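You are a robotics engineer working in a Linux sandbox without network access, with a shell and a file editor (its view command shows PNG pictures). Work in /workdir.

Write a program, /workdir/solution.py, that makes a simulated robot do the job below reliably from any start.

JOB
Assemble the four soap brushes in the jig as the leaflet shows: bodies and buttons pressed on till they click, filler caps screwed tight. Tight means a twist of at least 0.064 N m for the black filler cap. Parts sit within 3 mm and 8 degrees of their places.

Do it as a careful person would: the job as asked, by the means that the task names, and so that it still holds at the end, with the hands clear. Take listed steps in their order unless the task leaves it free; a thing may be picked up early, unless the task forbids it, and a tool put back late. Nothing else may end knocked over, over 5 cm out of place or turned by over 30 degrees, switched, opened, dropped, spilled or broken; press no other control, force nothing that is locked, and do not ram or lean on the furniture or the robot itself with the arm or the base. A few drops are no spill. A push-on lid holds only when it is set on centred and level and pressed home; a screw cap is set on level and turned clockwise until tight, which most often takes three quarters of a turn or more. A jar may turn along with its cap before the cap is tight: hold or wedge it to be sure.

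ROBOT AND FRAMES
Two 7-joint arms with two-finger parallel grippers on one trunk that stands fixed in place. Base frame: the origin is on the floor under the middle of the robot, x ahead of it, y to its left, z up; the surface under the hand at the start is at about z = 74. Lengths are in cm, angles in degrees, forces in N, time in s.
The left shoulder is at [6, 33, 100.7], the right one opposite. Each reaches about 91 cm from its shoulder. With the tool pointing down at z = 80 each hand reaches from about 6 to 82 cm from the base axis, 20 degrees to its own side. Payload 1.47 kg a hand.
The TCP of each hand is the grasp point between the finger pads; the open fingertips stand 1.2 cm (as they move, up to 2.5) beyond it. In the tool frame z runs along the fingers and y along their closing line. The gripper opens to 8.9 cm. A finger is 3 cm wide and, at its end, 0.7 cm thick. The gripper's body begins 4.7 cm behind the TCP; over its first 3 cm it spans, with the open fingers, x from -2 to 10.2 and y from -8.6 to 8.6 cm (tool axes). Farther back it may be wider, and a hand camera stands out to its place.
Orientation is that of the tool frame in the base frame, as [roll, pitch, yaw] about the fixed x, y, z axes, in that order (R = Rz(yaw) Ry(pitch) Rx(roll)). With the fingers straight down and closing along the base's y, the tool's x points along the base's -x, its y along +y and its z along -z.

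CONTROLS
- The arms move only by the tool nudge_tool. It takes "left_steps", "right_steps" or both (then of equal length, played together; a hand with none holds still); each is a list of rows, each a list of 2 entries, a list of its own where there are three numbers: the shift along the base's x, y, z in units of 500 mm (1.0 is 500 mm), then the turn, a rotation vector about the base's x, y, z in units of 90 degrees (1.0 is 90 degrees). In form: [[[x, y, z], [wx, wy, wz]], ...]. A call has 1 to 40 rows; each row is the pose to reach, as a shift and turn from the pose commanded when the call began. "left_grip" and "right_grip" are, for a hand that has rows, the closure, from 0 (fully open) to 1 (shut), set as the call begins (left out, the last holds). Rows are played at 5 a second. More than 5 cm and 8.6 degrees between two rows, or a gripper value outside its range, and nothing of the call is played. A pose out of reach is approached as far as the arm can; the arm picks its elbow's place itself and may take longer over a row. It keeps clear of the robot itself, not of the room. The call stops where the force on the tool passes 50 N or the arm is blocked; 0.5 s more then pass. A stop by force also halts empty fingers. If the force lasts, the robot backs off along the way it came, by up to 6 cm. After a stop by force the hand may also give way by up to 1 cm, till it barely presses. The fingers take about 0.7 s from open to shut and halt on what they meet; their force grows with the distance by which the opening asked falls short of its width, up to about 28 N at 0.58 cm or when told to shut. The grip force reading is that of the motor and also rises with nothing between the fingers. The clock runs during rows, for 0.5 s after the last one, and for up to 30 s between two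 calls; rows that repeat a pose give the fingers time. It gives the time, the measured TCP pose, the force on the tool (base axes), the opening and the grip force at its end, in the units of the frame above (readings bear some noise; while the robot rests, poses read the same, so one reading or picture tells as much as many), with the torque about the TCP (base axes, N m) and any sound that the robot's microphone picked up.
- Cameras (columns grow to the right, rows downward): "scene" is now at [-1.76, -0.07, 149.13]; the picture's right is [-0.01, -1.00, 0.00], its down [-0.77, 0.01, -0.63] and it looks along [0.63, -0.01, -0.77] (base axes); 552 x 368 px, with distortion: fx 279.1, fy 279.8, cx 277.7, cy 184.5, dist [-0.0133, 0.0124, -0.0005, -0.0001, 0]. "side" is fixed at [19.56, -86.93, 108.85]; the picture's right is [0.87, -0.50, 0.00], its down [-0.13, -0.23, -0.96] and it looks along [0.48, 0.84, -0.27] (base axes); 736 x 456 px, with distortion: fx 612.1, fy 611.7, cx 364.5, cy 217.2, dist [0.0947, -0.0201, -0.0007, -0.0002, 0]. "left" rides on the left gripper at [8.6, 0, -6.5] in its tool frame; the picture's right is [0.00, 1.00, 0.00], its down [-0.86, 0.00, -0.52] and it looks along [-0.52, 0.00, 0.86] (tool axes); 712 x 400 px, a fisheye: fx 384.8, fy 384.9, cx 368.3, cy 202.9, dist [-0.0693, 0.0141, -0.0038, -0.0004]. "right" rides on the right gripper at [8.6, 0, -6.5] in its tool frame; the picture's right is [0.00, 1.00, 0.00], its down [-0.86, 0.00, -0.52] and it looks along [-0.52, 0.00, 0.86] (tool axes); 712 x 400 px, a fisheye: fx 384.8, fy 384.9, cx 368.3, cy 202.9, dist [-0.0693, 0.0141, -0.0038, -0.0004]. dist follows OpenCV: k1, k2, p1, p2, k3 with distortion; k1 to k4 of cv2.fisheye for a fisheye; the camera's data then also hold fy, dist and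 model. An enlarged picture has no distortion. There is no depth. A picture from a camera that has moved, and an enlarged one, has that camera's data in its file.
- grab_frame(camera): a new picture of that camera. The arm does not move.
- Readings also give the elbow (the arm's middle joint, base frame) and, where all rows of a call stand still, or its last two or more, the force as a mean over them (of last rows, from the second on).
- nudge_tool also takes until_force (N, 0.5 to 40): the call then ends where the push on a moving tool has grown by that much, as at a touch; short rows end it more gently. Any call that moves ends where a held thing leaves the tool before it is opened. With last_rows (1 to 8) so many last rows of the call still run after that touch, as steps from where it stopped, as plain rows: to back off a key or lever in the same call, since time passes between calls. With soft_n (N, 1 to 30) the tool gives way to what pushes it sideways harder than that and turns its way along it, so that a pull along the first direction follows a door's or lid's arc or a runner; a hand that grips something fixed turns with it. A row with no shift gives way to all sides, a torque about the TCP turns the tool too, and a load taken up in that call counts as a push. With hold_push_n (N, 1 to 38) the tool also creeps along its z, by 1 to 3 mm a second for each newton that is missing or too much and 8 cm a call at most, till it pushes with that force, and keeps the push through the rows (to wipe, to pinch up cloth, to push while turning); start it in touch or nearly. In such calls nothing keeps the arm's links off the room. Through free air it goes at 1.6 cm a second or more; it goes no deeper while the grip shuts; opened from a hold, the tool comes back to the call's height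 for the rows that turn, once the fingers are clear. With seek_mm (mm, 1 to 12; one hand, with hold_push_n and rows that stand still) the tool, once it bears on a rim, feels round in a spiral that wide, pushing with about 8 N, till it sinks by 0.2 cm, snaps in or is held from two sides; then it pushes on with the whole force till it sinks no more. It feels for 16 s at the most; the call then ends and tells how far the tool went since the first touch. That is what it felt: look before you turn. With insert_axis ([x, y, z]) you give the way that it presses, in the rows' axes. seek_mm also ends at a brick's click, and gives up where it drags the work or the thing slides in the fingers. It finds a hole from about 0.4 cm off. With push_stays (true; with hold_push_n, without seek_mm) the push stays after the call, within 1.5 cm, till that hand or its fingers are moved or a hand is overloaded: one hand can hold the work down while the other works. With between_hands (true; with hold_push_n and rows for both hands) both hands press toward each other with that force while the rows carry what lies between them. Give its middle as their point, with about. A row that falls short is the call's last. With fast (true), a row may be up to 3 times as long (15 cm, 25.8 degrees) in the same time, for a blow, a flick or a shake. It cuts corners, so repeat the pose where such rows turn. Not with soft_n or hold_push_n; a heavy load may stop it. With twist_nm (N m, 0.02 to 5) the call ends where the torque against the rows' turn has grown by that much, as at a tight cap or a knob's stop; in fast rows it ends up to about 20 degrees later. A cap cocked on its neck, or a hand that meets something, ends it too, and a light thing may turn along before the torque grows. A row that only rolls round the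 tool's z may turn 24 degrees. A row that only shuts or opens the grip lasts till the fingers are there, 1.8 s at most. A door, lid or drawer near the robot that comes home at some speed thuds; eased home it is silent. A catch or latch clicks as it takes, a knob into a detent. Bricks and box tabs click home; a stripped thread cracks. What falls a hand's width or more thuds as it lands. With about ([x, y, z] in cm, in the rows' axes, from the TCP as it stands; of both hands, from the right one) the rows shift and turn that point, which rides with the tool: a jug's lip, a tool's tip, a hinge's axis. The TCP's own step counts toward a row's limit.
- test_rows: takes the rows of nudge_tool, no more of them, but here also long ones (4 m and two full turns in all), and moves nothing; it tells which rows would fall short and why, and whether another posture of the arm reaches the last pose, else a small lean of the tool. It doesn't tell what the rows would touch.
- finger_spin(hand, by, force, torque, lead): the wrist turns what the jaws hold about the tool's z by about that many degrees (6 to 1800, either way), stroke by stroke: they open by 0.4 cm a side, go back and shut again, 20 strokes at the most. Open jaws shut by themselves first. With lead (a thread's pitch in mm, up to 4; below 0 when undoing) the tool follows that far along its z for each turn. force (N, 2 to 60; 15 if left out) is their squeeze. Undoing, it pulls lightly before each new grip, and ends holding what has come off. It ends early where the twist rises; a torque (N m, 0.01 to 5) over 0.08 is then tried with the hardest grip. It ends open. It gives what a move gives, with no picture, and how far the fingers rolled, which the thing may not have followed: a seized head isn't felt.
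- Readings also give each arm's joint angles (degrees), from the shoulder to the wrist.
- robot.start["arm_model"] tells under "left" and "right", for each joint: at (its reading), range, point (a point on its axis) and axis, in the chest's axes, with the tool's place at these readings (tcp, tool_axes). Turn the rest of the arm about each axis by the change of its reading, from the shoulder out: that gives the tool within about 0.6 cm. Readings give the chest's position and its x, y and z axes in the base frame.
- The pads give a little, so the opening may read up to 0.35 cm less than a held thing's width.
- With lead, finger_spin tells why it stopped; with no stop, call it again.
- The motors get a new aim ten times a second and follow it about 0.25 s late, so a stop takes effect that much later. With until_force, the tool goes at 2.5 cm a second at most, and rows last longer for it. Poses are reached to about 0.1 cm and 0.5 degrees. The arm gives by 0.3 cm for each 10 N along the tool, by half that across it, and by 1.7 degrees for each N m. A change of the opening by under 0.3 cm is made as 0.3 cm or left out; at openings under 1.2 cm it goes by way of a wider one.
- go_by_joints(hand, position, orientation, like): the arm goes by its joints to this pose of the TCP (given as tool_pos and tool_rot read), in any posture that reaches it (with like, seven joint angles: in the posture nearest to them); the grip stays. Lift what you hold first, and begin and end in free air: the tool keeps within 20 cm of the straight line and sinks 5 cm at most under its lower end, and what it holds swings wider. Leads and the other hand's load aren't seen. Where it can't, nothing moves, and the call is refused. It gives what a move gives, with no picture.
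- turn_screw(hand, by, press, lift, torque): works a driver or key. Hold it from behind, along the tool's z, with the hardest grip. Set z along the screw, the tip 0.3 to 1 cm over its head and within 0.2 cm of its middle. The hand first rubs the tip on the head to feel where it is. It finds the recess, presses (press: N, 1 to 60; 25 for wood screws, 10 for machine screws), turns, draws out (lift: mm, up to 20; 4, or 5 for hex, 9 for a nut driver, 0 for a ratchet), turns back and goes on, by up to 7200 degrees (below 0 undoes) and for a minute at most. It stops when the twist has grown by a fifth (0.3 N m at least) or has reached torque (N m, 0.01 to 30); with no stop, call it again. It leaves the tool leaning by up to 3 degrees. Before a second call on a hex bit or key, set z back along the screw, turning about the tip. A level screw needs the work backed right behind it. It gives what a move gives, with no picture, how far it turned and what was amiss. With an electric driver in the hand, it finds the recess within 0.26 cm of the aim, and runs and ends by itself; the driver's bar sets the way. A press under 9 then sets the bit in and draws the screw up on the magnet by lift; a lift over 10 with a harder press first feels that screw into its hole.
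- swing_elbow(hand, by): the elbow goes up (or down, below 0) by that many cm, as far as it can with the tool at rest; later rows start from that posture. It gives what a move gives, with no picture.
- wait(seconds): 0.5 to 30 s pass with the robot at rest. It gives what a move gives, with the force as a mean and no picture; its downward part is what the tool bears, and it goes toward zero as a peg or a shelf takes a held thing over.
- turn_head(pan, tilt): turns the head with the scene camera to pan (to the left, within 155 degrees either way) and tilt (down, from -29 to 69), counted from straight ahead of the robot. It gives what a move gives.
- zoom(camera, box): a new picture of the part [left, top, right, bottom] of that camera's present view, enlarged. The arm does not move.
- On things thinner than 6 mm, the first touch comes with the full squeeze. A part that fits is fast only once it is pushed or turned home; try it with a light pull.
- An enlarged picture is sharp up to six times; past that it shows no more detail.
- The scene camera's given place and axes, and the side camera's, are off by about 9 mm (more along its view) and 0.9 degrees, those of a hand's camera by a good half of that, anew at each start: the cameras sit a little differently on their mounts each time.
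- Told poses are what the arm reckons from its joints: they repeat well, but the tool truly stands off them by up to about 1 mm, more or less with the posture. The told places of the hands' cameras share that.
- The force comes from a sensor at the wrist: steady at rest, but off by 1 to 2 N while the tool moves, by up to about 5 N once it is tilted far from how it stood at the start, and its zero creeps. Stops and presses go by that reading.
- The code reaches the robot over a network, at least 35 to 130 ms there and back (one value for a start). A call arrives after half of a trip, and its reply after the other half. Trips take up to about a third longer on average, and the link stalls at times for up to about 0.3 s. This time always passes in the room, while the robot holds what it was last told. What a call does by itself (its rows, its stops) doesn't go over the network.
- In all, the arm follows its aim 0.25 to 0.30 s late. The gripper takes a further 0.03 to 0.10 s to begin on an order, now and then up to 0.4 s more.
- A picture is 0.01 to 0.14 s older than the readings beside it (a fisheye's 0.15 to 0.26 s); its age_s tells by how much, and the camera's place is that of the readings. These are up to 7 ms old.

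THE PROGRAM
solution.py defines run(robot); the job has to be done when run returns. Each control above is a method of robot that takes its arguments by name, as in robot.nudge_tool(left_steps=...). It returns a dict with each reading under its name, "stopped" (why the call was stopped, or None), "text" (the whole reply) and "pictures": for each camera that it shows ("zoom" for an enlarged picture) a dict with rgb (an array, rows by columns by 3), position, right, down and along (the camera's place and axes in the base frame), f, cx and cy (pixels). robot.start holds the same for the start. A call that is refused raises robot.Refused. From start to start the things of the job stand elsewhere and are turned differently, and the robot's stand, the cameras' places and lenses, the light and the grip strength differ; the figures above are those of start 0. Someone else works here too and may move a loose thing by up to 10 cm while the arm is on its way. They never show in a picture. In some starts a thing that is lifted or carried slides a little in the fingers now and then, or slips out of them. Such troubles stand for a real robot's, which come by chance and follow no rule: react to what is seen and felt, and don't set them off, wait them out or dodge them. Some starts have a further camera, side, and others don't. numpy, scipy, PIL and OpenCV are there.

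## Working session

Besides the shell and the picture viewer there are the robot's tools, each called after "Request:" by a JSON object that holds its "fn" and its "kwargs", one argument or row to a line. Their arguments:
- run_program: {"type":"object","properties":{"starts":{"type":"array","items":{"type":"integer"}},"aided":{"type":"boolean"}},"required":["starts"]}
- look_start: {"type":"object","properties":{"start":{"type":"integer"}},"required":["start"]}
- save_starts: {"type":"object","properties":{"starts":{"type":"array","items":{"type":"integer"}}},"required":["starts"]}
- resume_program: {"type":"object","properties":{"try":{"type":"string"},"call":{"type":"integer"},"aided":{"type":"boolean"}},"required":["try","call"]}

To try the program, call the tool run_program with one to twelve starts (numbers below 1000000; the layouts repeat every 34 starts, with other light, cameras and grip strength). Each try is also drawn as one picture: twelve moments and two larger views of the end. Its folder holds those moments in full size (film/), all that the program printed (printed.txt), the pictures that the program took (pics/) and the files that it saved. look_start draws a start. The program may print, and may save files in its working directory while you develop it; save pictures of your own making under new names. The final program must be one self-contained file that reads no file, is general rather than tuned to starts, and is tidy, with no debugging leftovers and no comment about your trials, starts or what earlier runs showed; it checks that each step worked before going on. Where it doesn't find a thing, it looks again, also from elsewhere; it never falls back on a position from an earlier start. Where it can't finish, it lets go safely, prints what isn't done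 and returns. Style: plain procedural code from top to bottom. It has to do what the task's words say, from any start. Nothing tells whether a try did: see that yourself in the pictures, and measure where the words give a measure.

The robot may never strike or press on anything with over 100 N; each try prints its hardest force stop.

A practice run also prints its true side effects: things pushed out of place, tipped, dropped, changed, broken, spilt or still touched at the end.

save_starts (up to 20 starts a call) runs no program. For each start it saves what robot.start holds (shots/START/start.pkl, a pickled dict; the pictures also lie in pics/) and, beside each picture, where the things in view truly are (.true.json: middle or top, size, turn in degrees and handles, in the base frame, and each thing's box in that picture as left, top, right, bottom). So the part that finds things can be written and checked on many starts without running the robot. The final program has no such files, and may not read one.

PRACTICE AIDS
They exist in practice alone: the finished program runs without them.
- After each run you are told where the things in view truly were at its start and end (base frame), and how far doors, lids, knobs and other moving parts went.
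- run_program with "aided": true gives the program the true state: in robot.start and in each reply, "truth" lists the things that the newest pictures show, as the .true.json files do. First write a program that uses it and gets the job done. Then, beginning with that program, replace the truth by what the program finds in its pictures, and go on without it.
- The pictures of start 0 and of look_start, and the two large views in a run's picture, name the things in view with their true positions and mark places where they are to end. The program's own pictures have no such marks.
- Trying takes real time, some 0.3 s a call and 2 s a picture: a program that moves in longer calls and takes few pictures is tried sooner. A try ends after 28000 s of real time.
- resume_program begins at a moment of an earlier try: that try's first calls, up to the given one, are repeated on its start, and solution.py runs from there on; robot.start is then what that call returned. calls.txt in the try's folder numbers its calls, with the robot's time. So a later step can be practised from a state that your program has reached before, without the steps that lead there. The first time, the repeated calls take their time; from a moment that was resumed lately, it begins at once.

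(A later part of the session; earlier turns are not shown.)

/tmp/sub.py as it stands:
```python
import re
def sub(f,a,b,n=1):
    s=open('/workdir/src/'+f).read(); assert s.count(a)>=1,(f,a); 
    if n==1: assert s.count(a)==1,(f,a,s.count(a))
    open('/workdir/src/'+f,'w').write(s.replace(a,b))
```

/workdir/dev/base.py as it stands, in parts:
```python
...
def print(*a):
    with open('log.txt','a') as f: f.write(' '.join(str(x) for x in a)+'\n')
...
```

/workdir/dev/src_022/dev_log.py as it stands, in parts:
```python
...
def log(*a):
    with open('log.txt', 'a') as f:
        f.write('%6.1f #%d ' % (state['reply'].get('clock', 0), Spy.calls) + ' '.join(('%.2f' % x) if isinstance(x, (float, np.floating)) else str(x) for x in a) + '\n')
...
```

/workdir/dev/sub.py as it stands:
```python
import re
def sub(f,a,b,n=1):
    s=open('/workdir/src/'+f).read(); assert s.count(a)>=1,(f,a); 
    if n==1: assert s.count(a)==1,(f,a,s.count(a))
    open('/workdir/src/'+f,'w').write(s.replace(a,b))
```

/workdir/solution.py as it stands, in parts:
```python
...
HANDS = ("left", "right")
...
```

Request:
{"fn": "run_program", "kwargs": {
  "starts": [171,173,24,25,26,27,28,29,30,31,32,33]
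}}

```text
start 171: the program ran to its end; ended at 1428 s after 994 calls; force stops 0; side effects: none; picture: runs/026_start171/film.png
truly, at the start (base frame, cm): green bristle pad middle [73.5, -36.6, 76.2], turned -90.0 degrees; pump plunger middle [69.6, -27.2, 76.1], turned 127.0 degrees; blue bristle pad middle [79.6, -24.5, 75.8], turned -1.0 degrees; pump plunger middle [57.5, -21.8, 76.1], turned -153.0 degrees; pink bristle pad middle [77.2, -46.8, 76.2], turned -65.0 degrees; pump plunger middle [64.0, -21.7, 76.1], turned -130.0 degrees; yellow bristle pad middle [79.2, -30.9, 76.0], turned 128.0 degrees; pump plunger middle [69.2, -49.0, 75.2], turned 93.0 degrees; green brush body middle [66.3, 25.7, 76.3], turned -90.0 degrees; orange button middle [57.1, -31.3, 75.5], turned 83.0 degrees; black filler cap middle [43.3, -28.8, 74.7], turned -74.0 degrees; blue brush body middle [66.3, 13.7, 76.3], turned -90.0 degrees; orange button middle [62.8, -30.8, 75.5], turned -90.0 degrees; black filler cap middle [51.3, -22.5, 74.7], turned 105.0 degrees; pink brush body middle [66.3, 31.7, 76.3], turned -90.0 degrees; orange button middle [51.5, -31.2, 74.6], turned 108.0 degrees
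truly, at the end (base frame, cm): green bristle pad middle [61.2, 4.5, 77.4], turned -91.0 degrees; pump plunger middle [61.3, 4.5, 79.9], turned 146.0 degrees; blue bristle pad middle [61.3, -2.0, 77.4], turned 90.0 degrees; pump plunger middle [61.2, -8.7, 79.9], turned 179.0 degrees; pink bristle pad middle [61.2, -8.7, 77.4], turned -91.0 degrees; pump plunger middle [61.2, -15.2, 79.9], turned -176.0 degrees; yellow bristle pad middle [61.2, -15.3, 77.4], turned 89.0 degrees; pump plunger middle [61.3, -2.0, 79.9], turned 145.0 degrees; green brush body middle [66.6, 4.4, 79.6], turned -91.0 degrees; orange button middle [61.2, 4.5, 80.9], turned 115.0 degrees; black filler cap middle [72.4, -8.9, 81.0], turned -22.0 degrees; blue brush body middle [66.6, -2.1, 79.6], turned -91.0 degrees; orange button middle [61.2, -8.7, 80.9], turned -57.0 degrees; black filler cap middle [72.4, 4.3, 81.0], turned -157.0 degrees; pink brush body middle [66.5, -8.8, 79.6], turned -91.0 degrees; orange button middle [61.3, -2.0, 80.9], turned 132.0 degrees

start 173: the program ran to its end; ended at 1715 s after 1172 calls; force stops 0; side effects: none; picture: runs/026_start173/film.png
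truly, at the start (base frame, cm): green bristle pad middle [76.8, -28.8, 75.8], turned -102.0 degrees; pump plunger middle [58.0, 0.0, 75.2], turned 21.0 degrees; blue bristle pad middle [87.9, -4.9, 75.3], turned -46.0 degrees; pump plunger middle [73.6, -13.2, 76.1], turned 119.0 degrees; pink bristle pad middle [77.5, -15.6, 76.2], turned 3.0 degrees; pump plunger middle [50.7, 1.0, 75.2], turned -15.0 degrees; yellow bristle pad middle [84.9, -21.5, 75.8], turned -94.0 degrees; pump plunger middle [67.4, -25.3, 76.1], turned -90.0 degrees; green brush body middle [71.3, 45.7, 76.3], turned -90.0 degrees; orange button middle [67.8, -5.0, 75.5], turned -90.0 degrees; black filler cap middle [58.9, -3.8, 75.2], turned -1.0 degrees; blue brush body middle [71.3, 33.7, 76.3], turned -90.0 degrees; orange button middle [68.9, -12.0, 75.5], turned 26.0 degrees; black filler cap middle [54.2, -7.4, 74.7], turned 35.0 degrees; pink brush body middle [71.3, 51.7, 76.3], turned -90.0 degrees; orange button middle [58.3, -12.8, 74.6], turned 90.0 degrees
truly, at the end (base frame, cm): green bristle pad middle [66.3, 24.5, 77.4], turned -91.0 degrees; pump plunger middle [66.3, 17.9, 79.9], turned 67.0 degrees; blue bristle pad middle [66.2, 17.9, 77.4], turned -91.0 degrees; pump plunger middle [66.3, 4.7, 79.9], turned 126.0 degrees; pink bristle pad middle [66.1, 11.3, 77.4], turned 90.0 degrees; pump plunger middle [66.3, 24.4, 79.9], turned 2.0 degrees; yellow bristle pad middle [66.3, 4.7, 77.4], turned -91.0 degrees; pump plunger middle [66.2, 11.3, 79.9], turned -71.0 degrees; green brush body middle [71.6, 24.4, 79.6], turned -91.0 degrees; orange button middle [66.3, 24.5, 80.9], turned -103.0 degrees; black filler cap middle [77.3, 11.1, 81.0], turned 29.0 degrees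; blue brush body middle [71.6, 17.8, 79.6], turned -91.0 degrees; orange button middle [66.3, 4.7, 80.9], turned 42.0 degrees; black filler cap middle [77.5, 24.3, 81.0], turned 118.0 degrees; pink brush body middle [71.5, 11.2, 79.6], turned -91.0 degrees; orange button middle [66.2, 17.9, 80.9], turned 128.0 degrees

start 24: the program ran to its end; ended at 1571 s after 1046 calls; force stops 1, the hardest at 54 N; side effects: none; picture: runs/026_start24/film.png
truly, at the start (base frame, cm): green bristle pad middle [69.5, -29.5, 76.2], turned 131.0 degrees; pump plunger middle [58.3, -11.9, 76.1], turned -104.0 degrees; blue bristle pad middle [77.2, -7.3, 75.3], turned 103.0 degrees; pump plunger middle [62.5, -19.1, 76.1], turned -145.0 degrees; pink bristle pad middle [74.8, -36.9, 75.9], turned -83.0 degrees; pump plunger middle [50.5, -30.2, 76.1], turned -9.0 degrees; yellow bristle pad middle [68.5, -20.8, 76.2], turned -90.0 degrees; pump plunger middle [54.5, -37.4, 76.1], turned -166.0 degrees; green brush body middle [61.3, 35.7, 76.3], turned -90.0 degrees; orange button middle [55.9, -20.9, 75.5], turned -15.0 degrees; black filler cap middle [37.3, -16.3, 74.7], turned 74.0 degrees; blue brush body middle [61.3, 23.7, 76.3], turned -90.0 degrees; orange button middle [43.2, -21.4, 74.6], turned -68.0 degrees; black filler cap middle [48.6, -14.9, 74.7], turned 145.0 degrees; pink brush body middle [73.1, 29.7, 76.3], turned -177.0 degrees; orange button middle [57.8, -26.6, 75.5], turned -90.0 degrees
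truly, at the end (base frame, cm): green bristle pad middle [56.0, 14.5, 77.4], turned 89.0 degrees; pump plunger middle [56.1, 14.5, 79.9], turned -116.0 degrees; blue bristle pad middle [56.1, 7.9, 77.4], turned 89.0 degrees; pump plunger middle [56.3, 1.4, 79.9], turned -127.0 degrees; pink bristle pad middle [56.3, 1.4, 77.4], turned -90.0 degrees; pump plunger middle [56.3, -5.3, 79.9], turned 12.0 degrees; yellow bristle pad middle [56.2, -5.3, 77.4], turned -92.0 degrees; pump plunger middle [56.1, 8.0, 79.9], turned -117.0 degrees; green brush body middle [61.3, 14.5, 79.6], turned -91.0 degrees; orange button middle [56.1, 7.9, 80.9], turned 13.0 degrees; black filler cap middle [67.3, 7.8, 81.0], turned 159.0 degrees; blue brush body middle [61.5, 7.9, 79.6], turned -91.0 degrees; orange button middle [56.2, -5.3, 80.9], turned -63.0 degrees; black filler cap middle [67.4, -5.5, 81.0], turned -137.0 degrees; pink brush body middle [61.6, 1.3, 79.6], turned -91.0 degrees; orange button middle [56.0, 14.5, 80.9], turned -55.0 degrees

start 25: the program ran to its end; ended at 1439 s after 979 calls; force stops 0; side effects: none; picture: runs/026_start25/film.png
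truly, at the start (base frame, cm): green bristle pad middle [71.5, -38.4, 76.0], turned 128.0 degrees; pump plunger middle [62.4, -30.7, 76.1], turned -86.0 degrees; blue bristle pad middle [81.6, 6.7, 75.3], turned 61.0 degrees; pump plunger middle [66.8, -18.1, 76.1], turned 67.0 degrees; pink bristle pad middle [76.9, -27.8, 76.2], turned -74.0 degrees; pump plunger middle [49.0, -9.1, 75.2], turned 138.0 degrees; yellow bristle pad middle [73.5, -20.8, 76.2], turned -90.0 degrees; pump plunger middle [48.5, -33.8, 75.2], turned -166.0 degrees; green brush body middle [66.3, 35.7, 76.3], turned -90.0 degrees; orange button middle [38.8, -21.0, 74.6], turned -80.0 degrees; black filler cap middle [48.7, -17.7, 74.7], turned -58.0 degrees; blue brush body middle [66.3, 23.7, 76.3], turned -90.0 degrees; orange button middle [59.7, -13.7, 75.5], turned 20.0 degrees; black filler cap middle [55.7, -13.5, 75.6], turned -16.0 degrees; pink brush body middle [66.3, 41.7, 76.3], turned -90.0 degrees; orange button middle [62.8, -26.6, 75.5], turned -90.0 degrees
truly, at the end (base frame, cm): green bristle pad middle [61.2, 14.5, 77.4], turned 89.0 degrees; pump plunger middle [61.3, 7.9, 79.9], turned -56.0 degrees; blue bristle pad middle [61.2, 7.9, 77.4], turned 89.0 degrees; pump plunger middle [61.3, 1.3, 79.9], turned 89.0 degrees; pink bristle pad middle [61.2, 1.4, 77.4], turned -90.0 degrees; pump plunger middle [61.3, 14.5, 79.9], turned 165.0 degrees; yellow bristle pad middle [61.2, -5.3, 77.4], turned -91.0 degrees; pump plunger middle [61.3, -5.3, 79.9], turned -129.0 degrees; green brush body middle [66.6, 14.4, 79.6], turned -91.0 degrees; orange button middle [61.2, -5.3, 80.9], turned -82.0 degrees; black filler cap middle [72.4, 7.7, 81.0], turned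 21.0 degrees; blue brush body middle [66.6, 7.8, 79.6], turned -91.0 degrees; orange button middle [61.2, 14.5, 80.9], turned 49.0 degrees; black filler cap middle [72.4, 14.3, 81.0], turned 52.0 degrees; pink brush body middle [66.6, 1.3, 79.6], turned -91.0 degrees; orange button middle [61.2, 1.4, 80.9], turned -109.0 degrees

start 26: the program ran to its end; ended at 1626 s after 1091 calls; force stops 0; side effects: none; picture: runs/026_start26/film.png
truly, at the start (base frame, cm): green bristle pad middle [74.9, -33.4, 75.7], turned 126.0 degrees; pump plunger middle [47.6, -5.0, 75.2], turned 155.0 degrees; blue bristle pad middle [77.0, 16.8, 75.3], turned 59.0 degrees; pump plunger middle [49.0, -25.4, 75.2], turned -162.0 degrees; pink bristle pad middle [69.5, -21.7, 76.2], turned 176.0 degrees; pump plunger middle [60.0, -23.8, 76.1], turned 106.0 degrees; yellow bristle pad middle [66.1, -15.8, 76.2], turned 97.0 degrees; pump plunger middle [55.9, -35.6, 75.2], turned 170.0 degrees; green brush body middle [61.3, 40.7, 76.3], turned -90.0 degrees; orange button middle [46.2, -18.1, 74.6], turned 125.0 degrees; black filler cap middle [58.0, -9.3, 75.6], turned 93.0 degrees; blue brush body middle [61.3, 28.7, 76.3], turned -90.0 degrees; orange button middle [46.4, -12.1, 74.7], turned -167.0 degrees; black filler cap middle [40.4, -16.7, 74.7], turned 143.0 degrees; pink brush body middle [47.7, 29.3, 75.8], turned 1.0 degrees; orange button middle [41.2, -10.7, 74.6], turned 118.0 degrees
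truly, at the end (base frame, cm): green bristle pad middle [56.2, 19.5, 77.4], turned 88.0 degrees; pump plunger middle [56.3, 19.5, 79.9], turned -175.0 degrees; blue bristle pad middle [56.0, 13.0, 77.4], turned 89.0 degrees; pump plunger middle [56.3, -0.2, 79.9], turned -150.0 degrees; pink bristle pad middle [56.1, 6.3, 77.4], turned 89.0 degrees; pump plunger middle [56.0, 13.0, 79.9], turned 141.0 degrees; yellow bristle pad middle [56.3, -0.3, 77.4], turned 89.0 degrees; pump plunger middle [56.2, 6.3, 79.9], turned -147.0 degrees; green brush body middle [61.6, 19.4, 79.6], turned -91.0 degrees; orange button middle [56.1, 6.3, 80.9], turned 152.0 degrees; black filler cap middle [67.4, 19.3, 81.0], turned 166.0 degrees; blue brush body middle [61.4, 12.9, 79.6], turned -91.0 degrees; orange button middle [56.3, -0.3, 80.9], turned 81.0 degrees; black filler cap middle [67.4, -0.5, 81.0], turned -163.0 degrees; pink brush body middle [61.4, 6.2, 79.6], turned -91.0 degrees; orange button middle [56.2, 19.5, 80.9], turned 158.0 degrees

start 27: the program ran to its end; ended at 2170 s after 1428 calls; force stops 2, the hardest at 50 N; side effects: none; picture: runs/026_start27/film.png
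truly, at the start (base frame, cm): green bristle pad middle [80.5, -26.6, 76.2], turned 138.0 degrees; pump plunger middle [72.5, -15.0, 76.1], turned -90.0 degrees; blue bristle pad middle [87.3, 1.5, 75.3], turned 102.0 degrees; pump plunger middle [49.7, -9.1, 75.2], turned 117.0 degrees; pink bristle pad middle [77.7, -34.7, 76.2], turned 70.0 degrees; pump plunger middle [51.6, -29.0, 75.2], turned -144.0 degrees; yellow bristle pad middle [78.5, -20.8, 76.2], turned -90.0 degrees; pump plunger middle [65.3, -32.9, 76.1], turned 43.0 degrees; green brush body middle [71.3, 35.7, 76.3], turned -90.0 degrees; orange button middle [63.4, -20.7, 75.5], turned -9.0 degrees; black filler cap middle [68.3, -22.3, 75.6], turned 116.0 degrees; blue brush body middle [63.1, 22.8, 76.3], turned -93.0 degrees; orange button middle [55.5, -13.9, 74.6], turned 155.0 degrees; black filler cap middle [49.1, -16.3, 74.7], turned 123.0 degrees; pink brush body middle [69.2, 44.4, 76.3], turned -92.0 degrees; orange button middle [67.8, -26.6, 75.5], turned -90.0 degrees
truly, at the end (base frame, cm): green bristle pad middle [66.1, 14.5, 77.4], turned 89.0 degrees; pump plunger middle [66.2, 8.0, 79.9], turned -78.0 degrees; blue bristle pad middle [66.1, 7.9, 77.4], turned 89.0 degrees; pump plunger middle [66.1, 14.4, 79.9], turned 146.0 degrees; pink bristle pad middle [66.2, 1.3, 77.4], turned 88.0 degrees; pump plunger middle [66.2, -5.2, 79.9], turned -124.0 degrees; yellow bristle pad middle [66.2, -5.3, 77.4], turned -91.0 degrees; pump plunger middle [66.3, 1.3, 79.9], turned 75.0 degrees; green brush body middle [71.4, 14.4, 79.6], turned -91.0 degrees; orange button middle [66.1, 7.9, 80.9], turned 6.0 degrees; black filler cap middle [77.3, 14.3, 81.0], turned -179.0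 degrees; blue brush body middle [71.5, 7.8, 79.6], turned -91.0 degrees; orange button middle [66.1, 14.5, 80.9], turned 180.0 degrees; black filler cap middle [77.4, -5.3, 81.0], turned 60.0 degrees; pink brush body middle [71.6, 1.2, 79.6], turned -91.0 degrees; orange button middle [66.2, 1.3, 80.9], turned -85.0 degrees

start 28: the program ran to its end; ended at 2371 s after 1414 calls; force stops 0; side effects: none; picture: runs/026_start28/film.png
truly, at the start (base frame, cm): green bristle pad middle [66.8, -20.8, 76.2], turned -19.0 degrees; pump plunger middle [51.1, -6.8, 76.1], turned 143.0 degrees; blue bristle pad middle [77.2, -9.7, 75.3], turned 92.0 degrees; pump plunger middle [39.6, -24.5, 75.2], turned -131.0 degrees; pink bristle pad middle [69.3, -32.0, 76.2], turned -106.0 degrees; pump plunger middle [59.7, -11.5, 76.1], turned -170.0 degrees; yellow bristle pad middle [76.5, -15.9, 75.5], turned 173.0 degrees; pump plunger middle [48.4, -31.0, 75.2], turned -59.0 degrees; green brush body middle [61.3, 40.7, 76.3], turned -90.0 degrees; orange button middle [43.7, -8.3, 74.6], turned 132.0 degrees; black filler cap middle [36.4, -9.1, 74.7], turned 92.0 degrees; blue brush body middle [61.3, 28.7, 76.3], turned -90.0 degrees; orange button middle [41.6, -16.2, 74.6], turned -97.0 degrees; black filler cap middle [52.4, -21.7, 75.6], turned -114.0 degrees; pink brush body middle [57.2, 47.1, 76.3], turned 92.0 degrees; orange button middle [50.9, -13.6, 75.5], turned -131.0 degrees
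truly, at the end (base frame, cm): green bristle pad middle [56.2, 19.5, 77.4], turned -91.0 degrees; pump plunger middle [56.3, 19.5, 79.9], turned 149.0 degrees; blue bristle pad middle [56.0, 13.0, 77.4], turned 89.0 degrees; pump plunger middle [56.3, -0.2, 79.9], turned -119.0 degrees; pink bristle pad middle [56.0, 6.1, 77.4], turned -90.0 degrees; pump plunger middle [56.0, 12.9, 79.9], turned -153.0 degrees; yellow bristle pad middle [56.2, -0.2, 77.4], turned -91.0 degrees; pump plunger middle [56.0, 6.1, 79.9], turned -13.0 degrees; green brush body middle [61.6, 19.4, 79.6], turned -91.0 degrees; orange button middle [56.0, 6.1, 80.9], turned 139.0 degrees; black filler cap middle [67.2, 12.7, 81.0], turned 174.0 degrees; blue brush body middle [61.3, 12.9, 79.6], turned -91.0 degrees; orange button middle [56.2, -0.2, 80.9], turned -85.0 degrees; black filler cap middle [67.4, -0.4, 81.0], turned -166.0 degrees; pink brush body middle [61.3, 6.1, 79.6], turned -90.0 degrees; orange button middle [56.2, 19.5, 80.9], turned -98.0 degrees

start 29: the program ran to its end; ended at 1538 s after 1027 calls; force stops 0; side effects: none; picture: runs/026_start29/film.png
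truly, at the start (base frame, cm): green bristle pad middle [77.6, -41.5, 76.2], turned 9.0 degrees; pump plunger middle [71.0, -39.8, 76.1], turned -7.0 degrees; blue bristle pad middle [85.8, -12.3, 75.7], turned -98.0 degrees; pump plunger middle [54.8, -39.6, 75.2], turned 82.0 degrees; pink bristle pad middle [79.1, -49.1, 75.9], turned -40.0 degrees; pump plunger middle [70.5, -35.7, 76.1], turned -50.0 degrees; yellow bristle pad middle [82.1, -30.5, 76.2], turned -38.0 degrees; pump plunger middle [67.7, -45.5, 76.1], turned -153.0 degrees; green brush body middle [71.3, 25.7, 76.3], turned -90.0 degrees; orange button middle [58.0, -22.3, 74.6], turned -6.0 degrees; black filler cap middle [55.7, -30.7, 74.7], turned -10.0 degrees; blue brush body middle [71.3, 13.7, 76.3], turned -90.0 degrees; orange button middle [61.5, -32.4, 75.5], turned 120.0 degrees; black filler cap middle [50.7, -30.4, 74.7], turned 52.0 degrees; pink brush body middle [67.0, 33.5, 76.3], turned -69.0 degrees; orange button middle [66.1, -23.1, 75.5], turned 69.0 degrees
truly, at the end (base frame, cm): green bristle pad middle [66.3, 4.6, 77.4], turned 89.0 degrees; pump plunger middle [66.2, -2.0, 79.9], turned 31.0 degrees; blue bristle pad middle [66.1, -2.0, 77.4], turned -91.0 degrees; pump plunger middle [66.4, -8.6, 79.9], turned 99.0 degrees; pink bristle pad middle [66.3, -8.6, 77.4], turned 90.0 degrees; pump plunger middle [66.4, -15.2, 79.9], turned -25.0 degrees; yellow bristle pad middle [66.3, -15.2, 77.4], turned -90.0 degrees; pump plunger middle [66.3, 4.6, 79.9], turned -115.0 degrees; green brush body middle [71.6, 4.5, 79.6], turned -91.0 degrees; orange button middle [66.3, -15.2, 80.9], turned 10.0 degrees; black filler cap middle [77.5, -8.8, 81.0], turned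 10.0 degrees; blue brush body middle [71.5, -2.1, 79.6], turned -91.0 degrees; orange button middle [66.3, 4.6, 80.9], turned 142.0 degrees; black filler cap middle [77.5, -15.4, 81.0], turned 103.0 degrees; pink brush body middle [71.6, -8.7, 79.6], turned -91.0 degrees; orange button middle [66.3, -8.6, 80.9], turned 28.0 degrees

start 30: the program ran to its end; ended at 1678 s after 1054 calls; force stops 0; side effects: none; picture: runs/026_start30/film.png
truly, at the start (base frame, cm): green bristle pad middle [68.5, -26.6, 76.2], turned -90.0 degrees; pump plunger middle [61.2, -17.9, 76.1], turned -109.0 degrees; blue bristle pad middle [68.5, -15.0, 76.2], turned -90.0 degrees; pump plunger middle [42.1, -10.7, 75.2], turned -9.0 degrees; pink bristle pad middle [73.2, -33.4, 76.2], turned 156.0 degrees; pump plunger middle [62.8, -25.0, 76.1], turned -116.0 degrees; yellow bristle pad middle [68.5, -20.8, 76.2], turned -90.0 degrees; pump plunger middle [53.4, -40.6, 75.2], turned -29.0 degrees; green brush body middle [61.3, 35.7, 76.3], turned -90.0 degrees; orange button middle [38.7, -22.2, 74.6], turned 107.0 degrees; black filler cap middle [58.4, -14.2, 75.6], turned 83.0 degrees; blue brush body middle [61.3, 23.7, 76.3], turned -90.0 degrees; orange button middle [50.2, -17.6, 75.5], turned 125.0 degrees; black filler cap middle [36.8, -12.7, 74.7], turned -173.0 degrees; pink brush body middle [61.3, 41.7, 76.3], turned -90.0 degrees; orange button middle [43.7, -19.0, 74.6], turned 44.0 degrees
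truly, at the end (base frame, cm): green bristle pad middle [56.2, 14.5, 77.4], turned -91.0 degrees; pump plunger middle [56.3, 14.5, 79.9], turned -75.0 degrees; blue bristle pad middle [56.3, 8.0, 77.4], turned -91.0 degrees; pump plunger middle [56.3, 1.4, 79.9], turned -15.0 degrees; pink bristle pad middle [56.2, 1.4, 77.4], turned 89.0 degrees; pump plunger middle [56.3, -5.1, 79.9], turned -27.0 degrees; yellow bristle pad middle [56.3, -5.2, 77.4], turned -91.0 degrees; pump plunger middle [56.2, 8.0, 79.9], turned 18.0 degrees; green brush body middle [61.6, 14.5, 79.6], turned -91.0 degrees; orange button middle [56.3, -5.2, 80.9], turned 116.0 degrees; black filler cap middle [67.4, 14.4, 81.0], turned 145.0 degrees; blue brush body middle [61.6, 7.9, 79.6], turned -91.0 degrees; orange button middle [56.2, 14.5, 80.9], turned 150.0 degrees; black filler cap middle [67.5, -5.3, 81.0], turned -128.0 degrees; pink brush body middle [61.6, 1.3, 79.6], turned -91.0 degrees; orange button middle [56.2, 1.4, 80.9], turned 58.0 degrees

start 31: the program ran to its end; ended at 1508 s after 978 calls; force stops 0; side effects: none; picture: runs/026_start31/film.png
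truly, at the start (base frame, cm): green bristle pad middle [69.6, -24.0, 76.2], turned -90.0 degrees; pump plunger middle [54.5, -26.3, 76.1], turned 72.0 degrees; blue bristle pad middle [77.4, 16.6, 75.3], turned -163.0 degrees; pump plunger middle [51.7, -25.4, 76.1], turned 140.0 degrees; pink bristle pad middle [72.0, -30.1, 76.2], turned -168.0 degrees; pump plunger middle [59.1, -16.1, 76.1], turned 51.0 degrees; yellow bristle pad middle [68.5, -15.8, 76.2], turned -90.0 degrees; pump plunger middle [46.5, -29.0, 75.2], turned -77.0 degrees; green brush body middle [61.3, 40.7, 76.3], turned -90.0 degrees; orange button middle [57.1, -10.8, 75.5], turned -78.0 degrees; black filler cap middle [45.4, -19.7, 74.7], turned 48.0 degrees; blue brush body middle [61.3, 28.7, 76.3], turned -90.0 degrees; orange button middle [52.2, -20.3, 75.5], turned 108.0 degrees; black filler cap middle [47.7, -10.2, 74.7], turned 163.0 degrees; pink brush body middle [61.3, 46.7, 76.3], turned -90.0 degrees; orange button middle [57.8, -21.6, 75.5], turned -90.0 degrees
truly, at the end (base frame, cm): green bristle pad middle [56.1, 19.5, 77.4], turned -92.0 degrees; pump plunger middle [56.3, 6.3, 79.9], turned 106.0 degrees; blue bristle pad middle [56.0, 12.9, 77.4], turned 89.0 degrees; pump plunger middle [56.1, 13.0, 79.9], turned -165.0 degrees; pink bristle pad middle [56.2, 6.3, 77.4], turned -92.0 degrees; pump plunger middle [56.1, 19.4, 79.9], turned 70.0 degrees; yellow bristle pad middle [56.2, -0.3, 77.4], turned -91.0 degrees; pump plunger middle [56.3, -0.2, 79.9], turned -53.0 degrees; green brush body middle [61.4, 19.4, 79.6], turned -91.0 degrees; orange button middle [56.0, 19.5, 80.9], turned -62.0 degrees; black filler cap middle [67.4, 6.2, 81.0], turned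 92.0 degrees; blue brush body middle [61.3, 12.9, 79.6], turned -91.0 degrees; orange button middle [56.0, 12.9, 80.9], turned 134.0 degrees; black filler cap middle [67.2, 12.8, 81.0], turned 142.0 degrees; pink brush body middle [61.6, 6.3, 79.6], turned -91.0 degrees; orange button middle [56.2, 6.3, 80.9], turned -63.0 degrees

start 32: the program ran to its end; ended at 1538 s after 1001 calls; force stops 0; side effects: none; picture: runs/026_start32/film.png
truly, at the start (base frame, cm): green bristle pad middle [63.5, -31.6, 76.2], turned -90.0 degrees; pump plunger middle [56.0, -16.7, 76.1], turned 125.0 degrees; blue bristle pad middle [63.5, -20.0, 76.2], turned -90.0 degrees; pump plunger middle [47.5, -34.2, 76.1], turned 104.0 degrees; pink bristle pad middle [65.8, -39.5, 76.2], turned -163.0 degrees; pump plunger middle [43.7, -13.7, 75.2], turned 91.0 degrees; yellow bristle pad middle [65.4, -26.1, 76.2], turned 149.0 degrees; pump plunger middle [60.9, -37.3, 76.1], turned -113.0 degrees; green brush body middle [56.3, 30.7, 76.3], turned -90.0 degrees; orange button middle [52.8, -20.0, 75.5], turned -90.0 degrees; black filler cap middle [40.8, -17.4, 74.7], turned 61.0 degrees; blue brush body middle [56.3, 18.7, 76.3], turned -90.0 degrees; orange button middle [35.7, -18.6, 74.6], turned 52.0 degrees; black filler cap middle [53.1, -26.9, 75.6], turned 6.0 degrees; pink brush body middle [56.3, 36.7, 76.3], turned -90.0 degrees; orange button middle [47.7, -30.7, 75.5], turned -105.0 degrees
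truly, at the end (base frame, cm): green bristle pad middle [51.1, 9.6, 77.4], turned -91.0 degrees; pump plunger middle [51.2, -3.6, 79.9], turned 100.0 degrees; blue bristle pad middle [51.2, 3.0, 77.4], turned -91.0 degrees; pump plunger middle [51.1, -10.2, 79.9], turned 161.0 degrees; pink bristle pad middle [51.2, -3.6, 77.4], turned -91.0 degrees; pump plunger middle [51.2, 3.1, 79.9], turned 102.0 degrees; yellow bristle pad middle [51.1, -10.2, 77.4], turned 89.0 degrees; pump plunger middle [51.2, 9.6, 79.9], turned -59.0 degrees; green brush body middle [56.5, 9.5, 79.6], turned -91.0 degrees; orange button middle [51.1, -10.2, 80.9], turned 4.0 degrees; black filler cap middle [62.4, -3.8, 81.0], turned 132.0 degrees; blue brush body middle [56.6, 2.9, 79.6], turned -91.0 degrees; orange button middle [51.2, -3.6, 80.9], turned 49.0 degrees; black filler cap middle [62.4, 2.9, 81.0], turned 80.0 degrees; pink brush body middle [56.5, -3.7, 79.6], turned -91.0 degrees; orange button middle [51.1, 9.6, 80.9], turned -64.0 degrees

start 33: the program ran to its end; ended at 2077 s after 1133 calls; force stops 0; side effects: none; picture: runs/026_start33/film.png
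truly, at the start (base frame, cm): green bristle pad middle [66.5, -26.4, 76.2], turned -5.0 degrees; pump plunger middle [57.2, -22.9, 76.1], turned 20.0 degrees; blue bristle pad middle [66.5, -13.8, 76.2], turned -10.0 degrees; pump plunger middle [43.7, -28.6, 75.2], turned -92.0 degrees; pink bristle pad middle [66.7, -34.8, 76.2], turned 25.0 degrees; pump plunger middle [53.5, -29.3, 76.1], turned 92.0 degrees; yellow bristle pad middle [63.5, -20.8, 76.2], turned -90.0 degrees; pump plunger middle [52.6, -36.0, 76.1], turned -147.0 degrees; green brush body middle [56.3, 35.7, 76.3], turned -90.0 degrees; orange button middle [52.8, -15.0, 75.5], turned -90.0 degrees; black filler cap middle [46.5, -15.0, 75.6], turned 95.0 degrees; blue brush body middle [56.3, 23.7, 76.3], turned -90.0 degrees; orange button middle [52.8, -20.8, 75.5], turned -90.0 degrees; black filler cap middle [29.3, -15.6, 74.7], turned -116.0 degrees; pink brush body middle [54.1, 43.8, 76.3], turned 84.0 degrees; orange button middle [42.6, -16.2, 74.6], turned 165.0 degrees
truly, at the end (base frame, cm): green bristle pad middle [51.2, 14.6, 77.4], turned 89.0 degrees; pump plunger middle [51.3, 8.0, 79.9], turned 52.0 degrees; blue bristle pad middle [51.3, 8.0, 77.4], turned -91.0 degrees; pump plunger middle [51.3, -5.3, 79.9], turned -65.0 degrees; pink bristle pad middle [51.3, 1.4, 77.4], turned 90.0 degrees; pump plunger middle [51.3, 1.4, 79.9], turned 113.0 degrees; yellow bristle pad middle [51.2, -5.3, 77.4], turned -92.0 degrees; pump plunger middle [51.2, 14.6, 79.9], turned -101.0 degrees; green brush body middle [56.5, 14.5, 79.6], turned -91.0 degrees; orange button middle [51.2, 14.6, 80.9], turned -64.0 degrees; black filler cap middle [62.4, 14.4, 81.0], turned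 171.0 degrees; blue brush body middle [56.6, 7.9, 79.6], turned -91.0 degrees; orange button middle [51.3, 8.0, 80.9], turned -55.0 degrees; black filler cap middle [62.4, -5.4, 81.0], turned -72.0 degrees; pink brush body middle [56.6, 1.3, 79.6], turned -90.0 degrees; orange button middle [51.3, 1.4, 80.9], turned -166.0 degrees
```

```bash
cd /workdir; md5sum solution.py; for d in runs/026_*; do echo "$d printed=$(wc -c < $d/printed.txt) calls=$(wc -l < $d/calls.txt) pics=$(ls $d/pics | wc -l)"; cat $d/printed.txt; done; ls runs/026_start24 runs/026_start24/film; head -20 runs/026_start24/calls.txt; grep -vE '^\s*[0-9]+.*(nudge_tool|zoom|grab_frame|go_by_joints)' runs/026_start24/calls.txt | head
```

```text
bfdbc2ef6af4566b9666890d2bb0c490  solution.py
runs/026_start171 printed=0 calls=994 pics=270
runs/026_start173 printed=0 calls=1172 pics=296
runs/026_start24 printed=0 calls=1046 pics=292
runs/026_start25 printed=0 calls=979 pics=270
runs/026_start26 printed=0 calls=1091 pics=296
runs/026_start27 printed=0 calls=1428 pics=432
runs/026_start28 printed=0 calls=1414 pics=494
runs/026_start29 printed=0 calls=1027 pics=260
runs/026_start30 printed=0 calls=1054 pics=330
runs/026_start31 printed=0 calls=978 pics=280
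runs/026_start32 printed=0 calls=1001 pics=296
runs/026_start33 printed=0 calls=1133 pics=358
runs/026_start24:
calls.txt
film
film.png
pics
printed.txt
solution.py

runs/026_start24/film:
00_0s.png
01_33s.png
02_94s.png
03_151s.png
04_251s.png
05_352s.png
06_564s.png
07_777s.png
08_956s.png
09_1120s.png
10_1383s.png
11_1571s.png
1 5.0 s nudge_tool
2 6.4 s nudge_tool
3 7.3 s go_by_joints
4 12.3 s nudge_tool
5 13.6 s nudge_tool
6 15.2 s go_by_joints
7 15.2 s grab_frame
8 15.3 s zoom
9 18.3 s go_by_joints
10 21.5 s nudge_tool
11 21.5 s grab_frame
12 25.4 s nudge_tool
13 25.4 s grab_frame
14 28.1 s nudge_tool
15 28.1 s grab_frame
16 30.6 s nudge_tool
17 30.6 s grab_frame
18 33.4 s nudge_tool
19 33.5 s grab_frame
20 35.9 s nudge_tool
```

View /workdir/runs/026_start27/film.png

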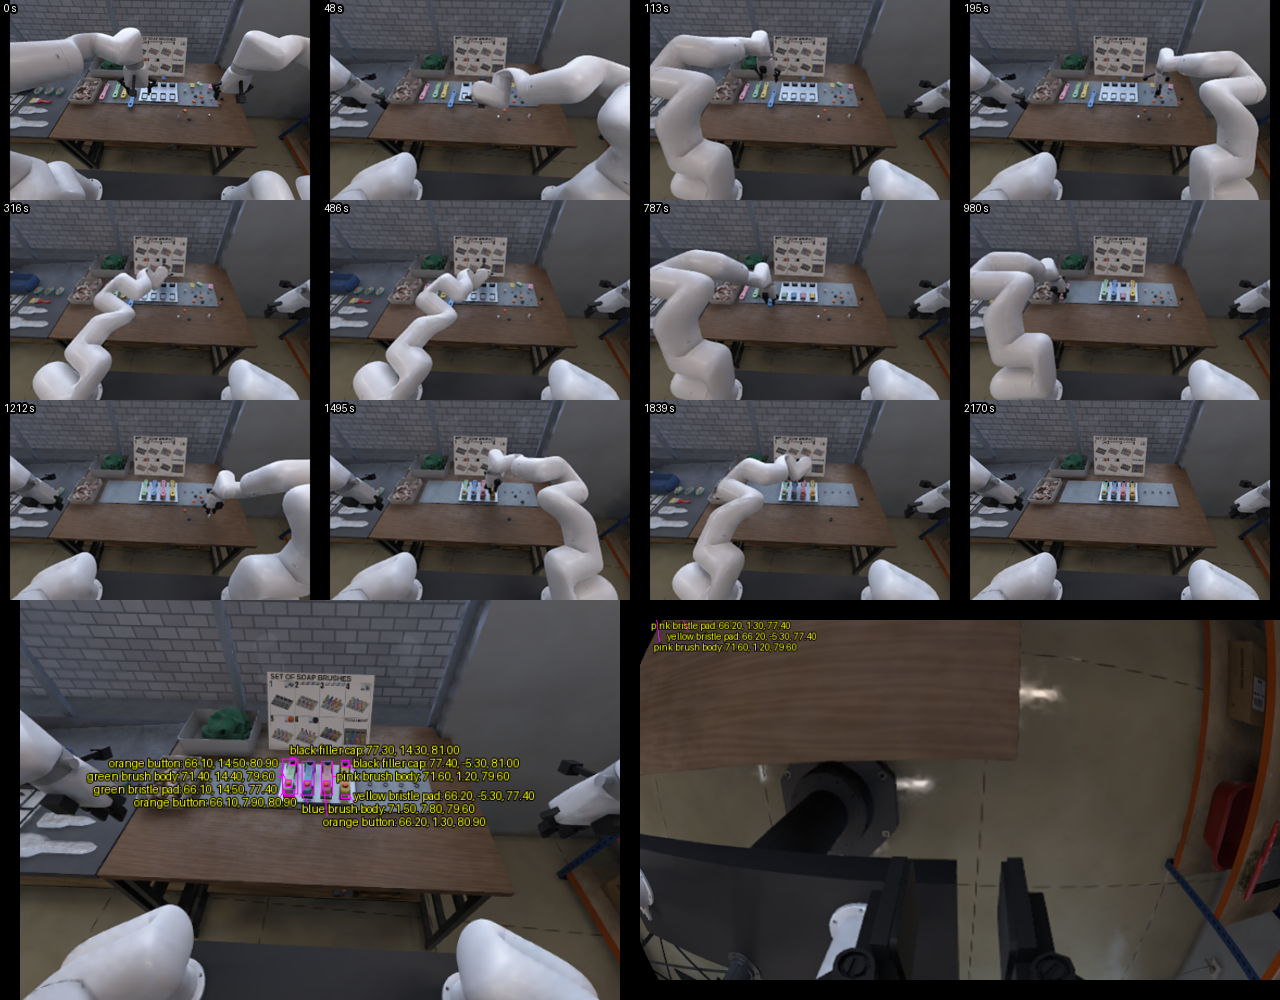

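```bash
cd /workdir; awk '{$1="";$2="";print}' runs/026_start27/calls.txt | sort | uniq -c; ls runs/026_start27/pics | head -8; cat runs/026_start27/pics/$(ls runs/026_start27/pics | grep json | sed -n 40p); ls dev; cat dev/build.sh; cat src/dev_log.py
```

```text
     62   s go_by_joints
     13   s grab_frame
   1154   s nudge_tool
    199   s zoom
000_left.json
000_left.png
000_right.json
000_right.png
000_scene.json
000_scene.png
000_side.json
000_side.png
{"position": [54.92, -13.54, 90.31], "right": [0.3701, -0.929, -0.001], "down": [-0.7957, -0.3176, 0.5158], "along": [-0.4795, -0.1902, -0.8567], "f": 2012.2, "cx": 425.1, "cy": 631.0, "age_s": 0.229}base.py
build.sh
cal1.py
ck.py
d1.py
drops.py
drops_b.py
e1.py
e2.py
e3.py
e4.py
e5.py
e6.py
e7.py
e8.py
e9.py
err0.pkl
final.sh
fit1.py
fit2.py
jigs.pkl
lib.py
log.sh
mont.py
near.py
off.py
plan1.py
pv.py
seg.sh
show.py
solution_final_026.py
spot.py
src_015
src_017
src_020
src_020b
src_022
sub.py
tri.py
tri2.py
truth.py
tune.py
x1.py
x10.py
x11.py
x12.py
x13.py
x14.py
x15.py
x16.py
x17.py
x18.py
x19.py
x2.py
x20.py
x3.py
x4.py
x5.py
x6.py
x7.py
x8.py
x9.py
#!/bin/bash
# usage: [RESUME=run/c_x.pkl] [STOP=kindN] [ALL=1] [EXP=file] build.sh
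cd /workdir
cat src/[0-9]*.py src/dev_log.py $EXP > solution.py
R=None; [ -n "$RESUME" ] && R="'/workdir/runs/$RESUME'"
echo "RESUME = $R; STOP_AT = '$STOP'; DUMP_ALL = ${ALL:-0}" >> solution.py
python -m py_compile solution.py && python -m pyflakes solution.py 2>/dev/null
[ -n "$RESUME" ] && python -c "import pickle;print('resume at call',pickle.load(open('/workdir/runs/$RESUME','rb'))[1])"
exit 0


import pickle, time, traceback, os
np.set_printoptions(precision=2, suppress=True, linewidth=200)
T0 = time.time()
def log(*a):
    with open('log.txt', 'a') as f:
        f.write('%6.1f #%d ' % (state['reply'].get('clock', 0), Spy.calls) + ' '.join(('%.2f' % x) if isinstance(x, (float, np.floating)) else str(x) for x in a) + '\n')
def packed(view):
    v = {k: x for k, x in view.items() if not k.startswith('features')}; w = state['white'][v['camera']]
    v['image'] = cv2.imencode('.png', np.uint8(np.clip(np.rint(v['image'] / w), 0, 255)))[1]; v['white'] = w
    return v
def dump(name, **kw):
    state['n'] = state.get('n', 0) + 1
    kw['views'] = [packed(v) for v in kw.get('views', [])]
    kw['state'] = {k: state[k] for k in ('bench', 'jig', 'parts', 'mount_error', 'white', 'aim', 'colours') if k in state}
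    kw['truth'] = Spy.truth
    pickle.dump(kw, open('d%03d_%s.pkl' % (state['n'], name), 'wb'))
    log('      dump d%03d_%s' % (state['n'], name))
def desc(pose):
    return '%s tilt %.1f dir %.0f yaw %.1f' % (pose[:3, 3], angle_between(pose[:3, 2], UP), heading(pose[:3, 2]), heading(pose[:3, 0]))
TRUE_MID = {'pad': [0, 0, 1.3], 'body': [5.35, 0, 1.4], 'plunger': [0, 0, 1.2], 'button': [0, 0, 0.65], 'cap': [0, 0, 0.7]}
def nearest_truth(kind, point):
    T = [t for t in Spy.truth or [] if t['name'].split()[-1] == kind]
    return min(T, key=lambda t: np.linalg.norm(np.array(t['centre']) - point), default=None)
def versus(part, pose):
    c = carried(pose, TRUE_MID[part['kind']]); t = nearest_truth(part['kind'], c)
    return '' if t is None else '| err %s true tilt %s yaw %s' % (c - t['centre'], t['tilt'], wrap(t['yaw'] + 90))
def truth_of(part):
    c = carried(part['pose'] if part.get('placed', True) or 'grasp' not in part else tool_pose(state['busy']) @ part['grasp'], TRUE_MID[part['kind']]); t = nearest_truth(part['kind'], c)
    return '' if t is None else '| %s %s tilt %s yaw %s' % (part['kind'], t['centre'], t['tilt'], wrap(t['yaw'] + 90))
class Spy:
    calls = 0; truth = None; pics = 0
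    def __init__(self, robot): self.robot = robot; self.start = robot.start; self.Refused = robot.Refused; Spy.truth = robot.start.get('truth')
    def __getattr__(self, name):
        def f(**kw):
            r = getattr(self.robot, name)(**kw); Spy.calls += 1; Spy.pics += name in ('zoom', 'grab_frame')
            Spy.truth = r.get('truth', Spy.truth)
            if r.get('stopped'): log('      STOP', name, r['stopped'][:150])
            if 'heard' in r['text']: log('      HEARD', r['text'][r['text'].index('heard'):][:80].replace('\n', ' '))
            return r
        return f
def checkpoint(name):
    s = {k: v for k, v in state.items() if k not in ('robot', 'ground', 'lowest ground')}
    s['lens'] = {c: dict(v, image=np.zeros(v['image'].shape[:2] + (0,))) for c, v in s['lens'].items()}
    s['reply'] = {k: v for k, v in s['reply'].items() if k != 'pictures'}
    pickle.dump((s, Spy.calls), open('c_%s.pkl' % name, 'wb')); log('CHECKPOINT', name, 'call', Spy.calls, 'real %.0f' % (time.time() - T0), 'pics', Spy.pics)
_fit_part = fit_part
def fit_part(kind, station):
    checkpoint('%s%d' % (kind, station))
    r = _fit_part(kind, station); log('RESULT', kind, station, r)
    if STOP_AT == '%s%d' % (kind, station): raise SystemExit
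    return r
_run = run
def run(robot):
    robot = Spy(robot)
    try:
        if RESUME:
            s, Spy.calls = pickle.load(open(RESUME, 'rb')); state.update(s); state['robot'] = robot; state.setdefault('leads', []); state.setdefault('leaflet end', -29.0)
            state['ground'] = height_map([carried(state['bench'], block) for block in (MAT, PLATE)])
            state['lowest ground'] = cv2.erode(state['ground'], np.ones((9, 9)))
            name = RESUME.split('c_')[-1][:-4]
            if 'experiment' in globals(): return experiment()
            for kind in KINDS[KINDS.index(name[:-1]):]:
                if kind != name[:-1]: survey()
                for station in range(int(name[-1]) if kind == name[:-1] else 0, 4):
                    if not fit_part(kind, station): print('failed', kind, station); return
            park()
        else:
            _run(robot)
    except SystemExit:
        pass
    except Exception:
        log(traceback.format_exc()); print(traceback.format_exc()[-600:])
    log('END real %.0f' % (time.time() - T0), 'pics', Spy.pics)
```

```bash
cd /workdir; python - <<'P'
import glob,cv2,numpy as np
ims=[]
for s in [171,173,24,25,26,27,28,29,30,31,32,33]:
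    f=sorted(glob.glob(f'runs/026_start{s}/film/*.png'))[-1]
    im=cv2.imread(f); h,w=im.shape[:2]
    # locate jig by orange
    hsv=cv2.cvtColor(im,cv2.COLOR_BGR2HSV)
    ims.append((s,im))
print(ims[0][1].shape)
tiles=[]
for s,im in ims:
    h,w=im.shape[:2]
    c=im[int(h*0.33):int(h*0.68),int(w*0.25):int(w*0.78)]
    c=cv2.resize(c,(600,int(600*c.shape[0]/c.shape[1])),interpolation=cv2.INTER_CUBIC)
    cv2.putText(c,str(s),(5,20),0,0.7,(0,255,255),2); tiles.append(c)
cv2.imwrite('v/ends026.png',np.vstack([np.hstack(tiles[i:i+3]) for i in range(0,12,3)]))
P
```

```text
(400, 640, 3)
```

View /workdir/v/ends026.png

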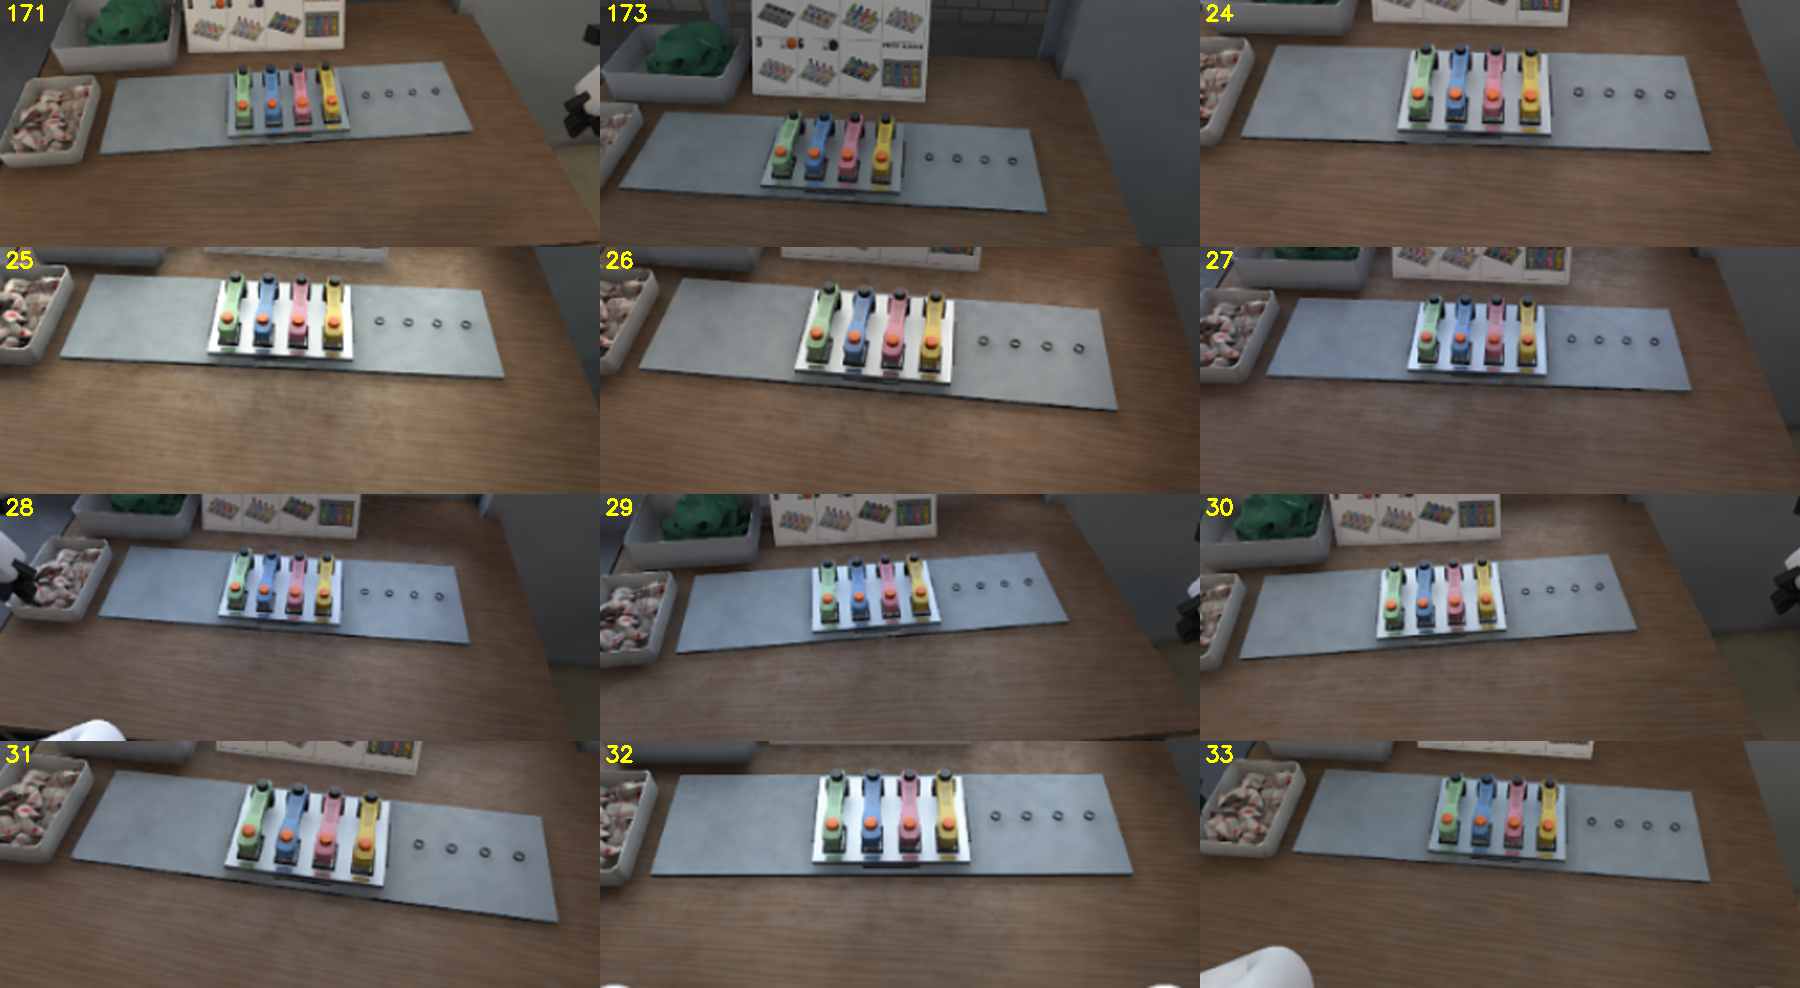

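```bash
cd /workdir; python - <<'P'
exec(open('/workdir/dev/sub.py').read())
sub('dev_log.py',"""            if r.get('stopped'): log('      STOP', name, r['stopped'][:150])
""","""            if r.get('stopped'): log('      STOP', name, r['stopped'][:150])
            hard = max(np.linalg.norm(r.get(h + '_contact_force', [0])) for h in HANDS)
            if r.get('stopped') and not {'until_force', 'twist_nm'} & set(kw) or hard > 30 or r.get('stopped') and '50' in r['stopped']:
                log('      HARD', '>'.join(fr.name for fr in traceback.extract_stack()[-9:-1]), [(h, r.get(h + '_tool_pos'), r.get(h + '_tool_rot'), r.get(h + '_contact_force'), r.get(h + '_ft_torque')) for h in HANDS if h + '_steps' in kw or kw.get('hand') == h], r['text'][:400].replace('\\n', ' | '))
""")
P
dev/build.sh; tail -3 solution.py
```

```text
        log(traceback.format_exc()); print(traceback.format_exc()[-600:])
    log('END real %.0f' % (time.time() - T0), 'pics', Spy.pics)
RESUME = None; STOP_AT = ''; DUMP_ALL = 0
```

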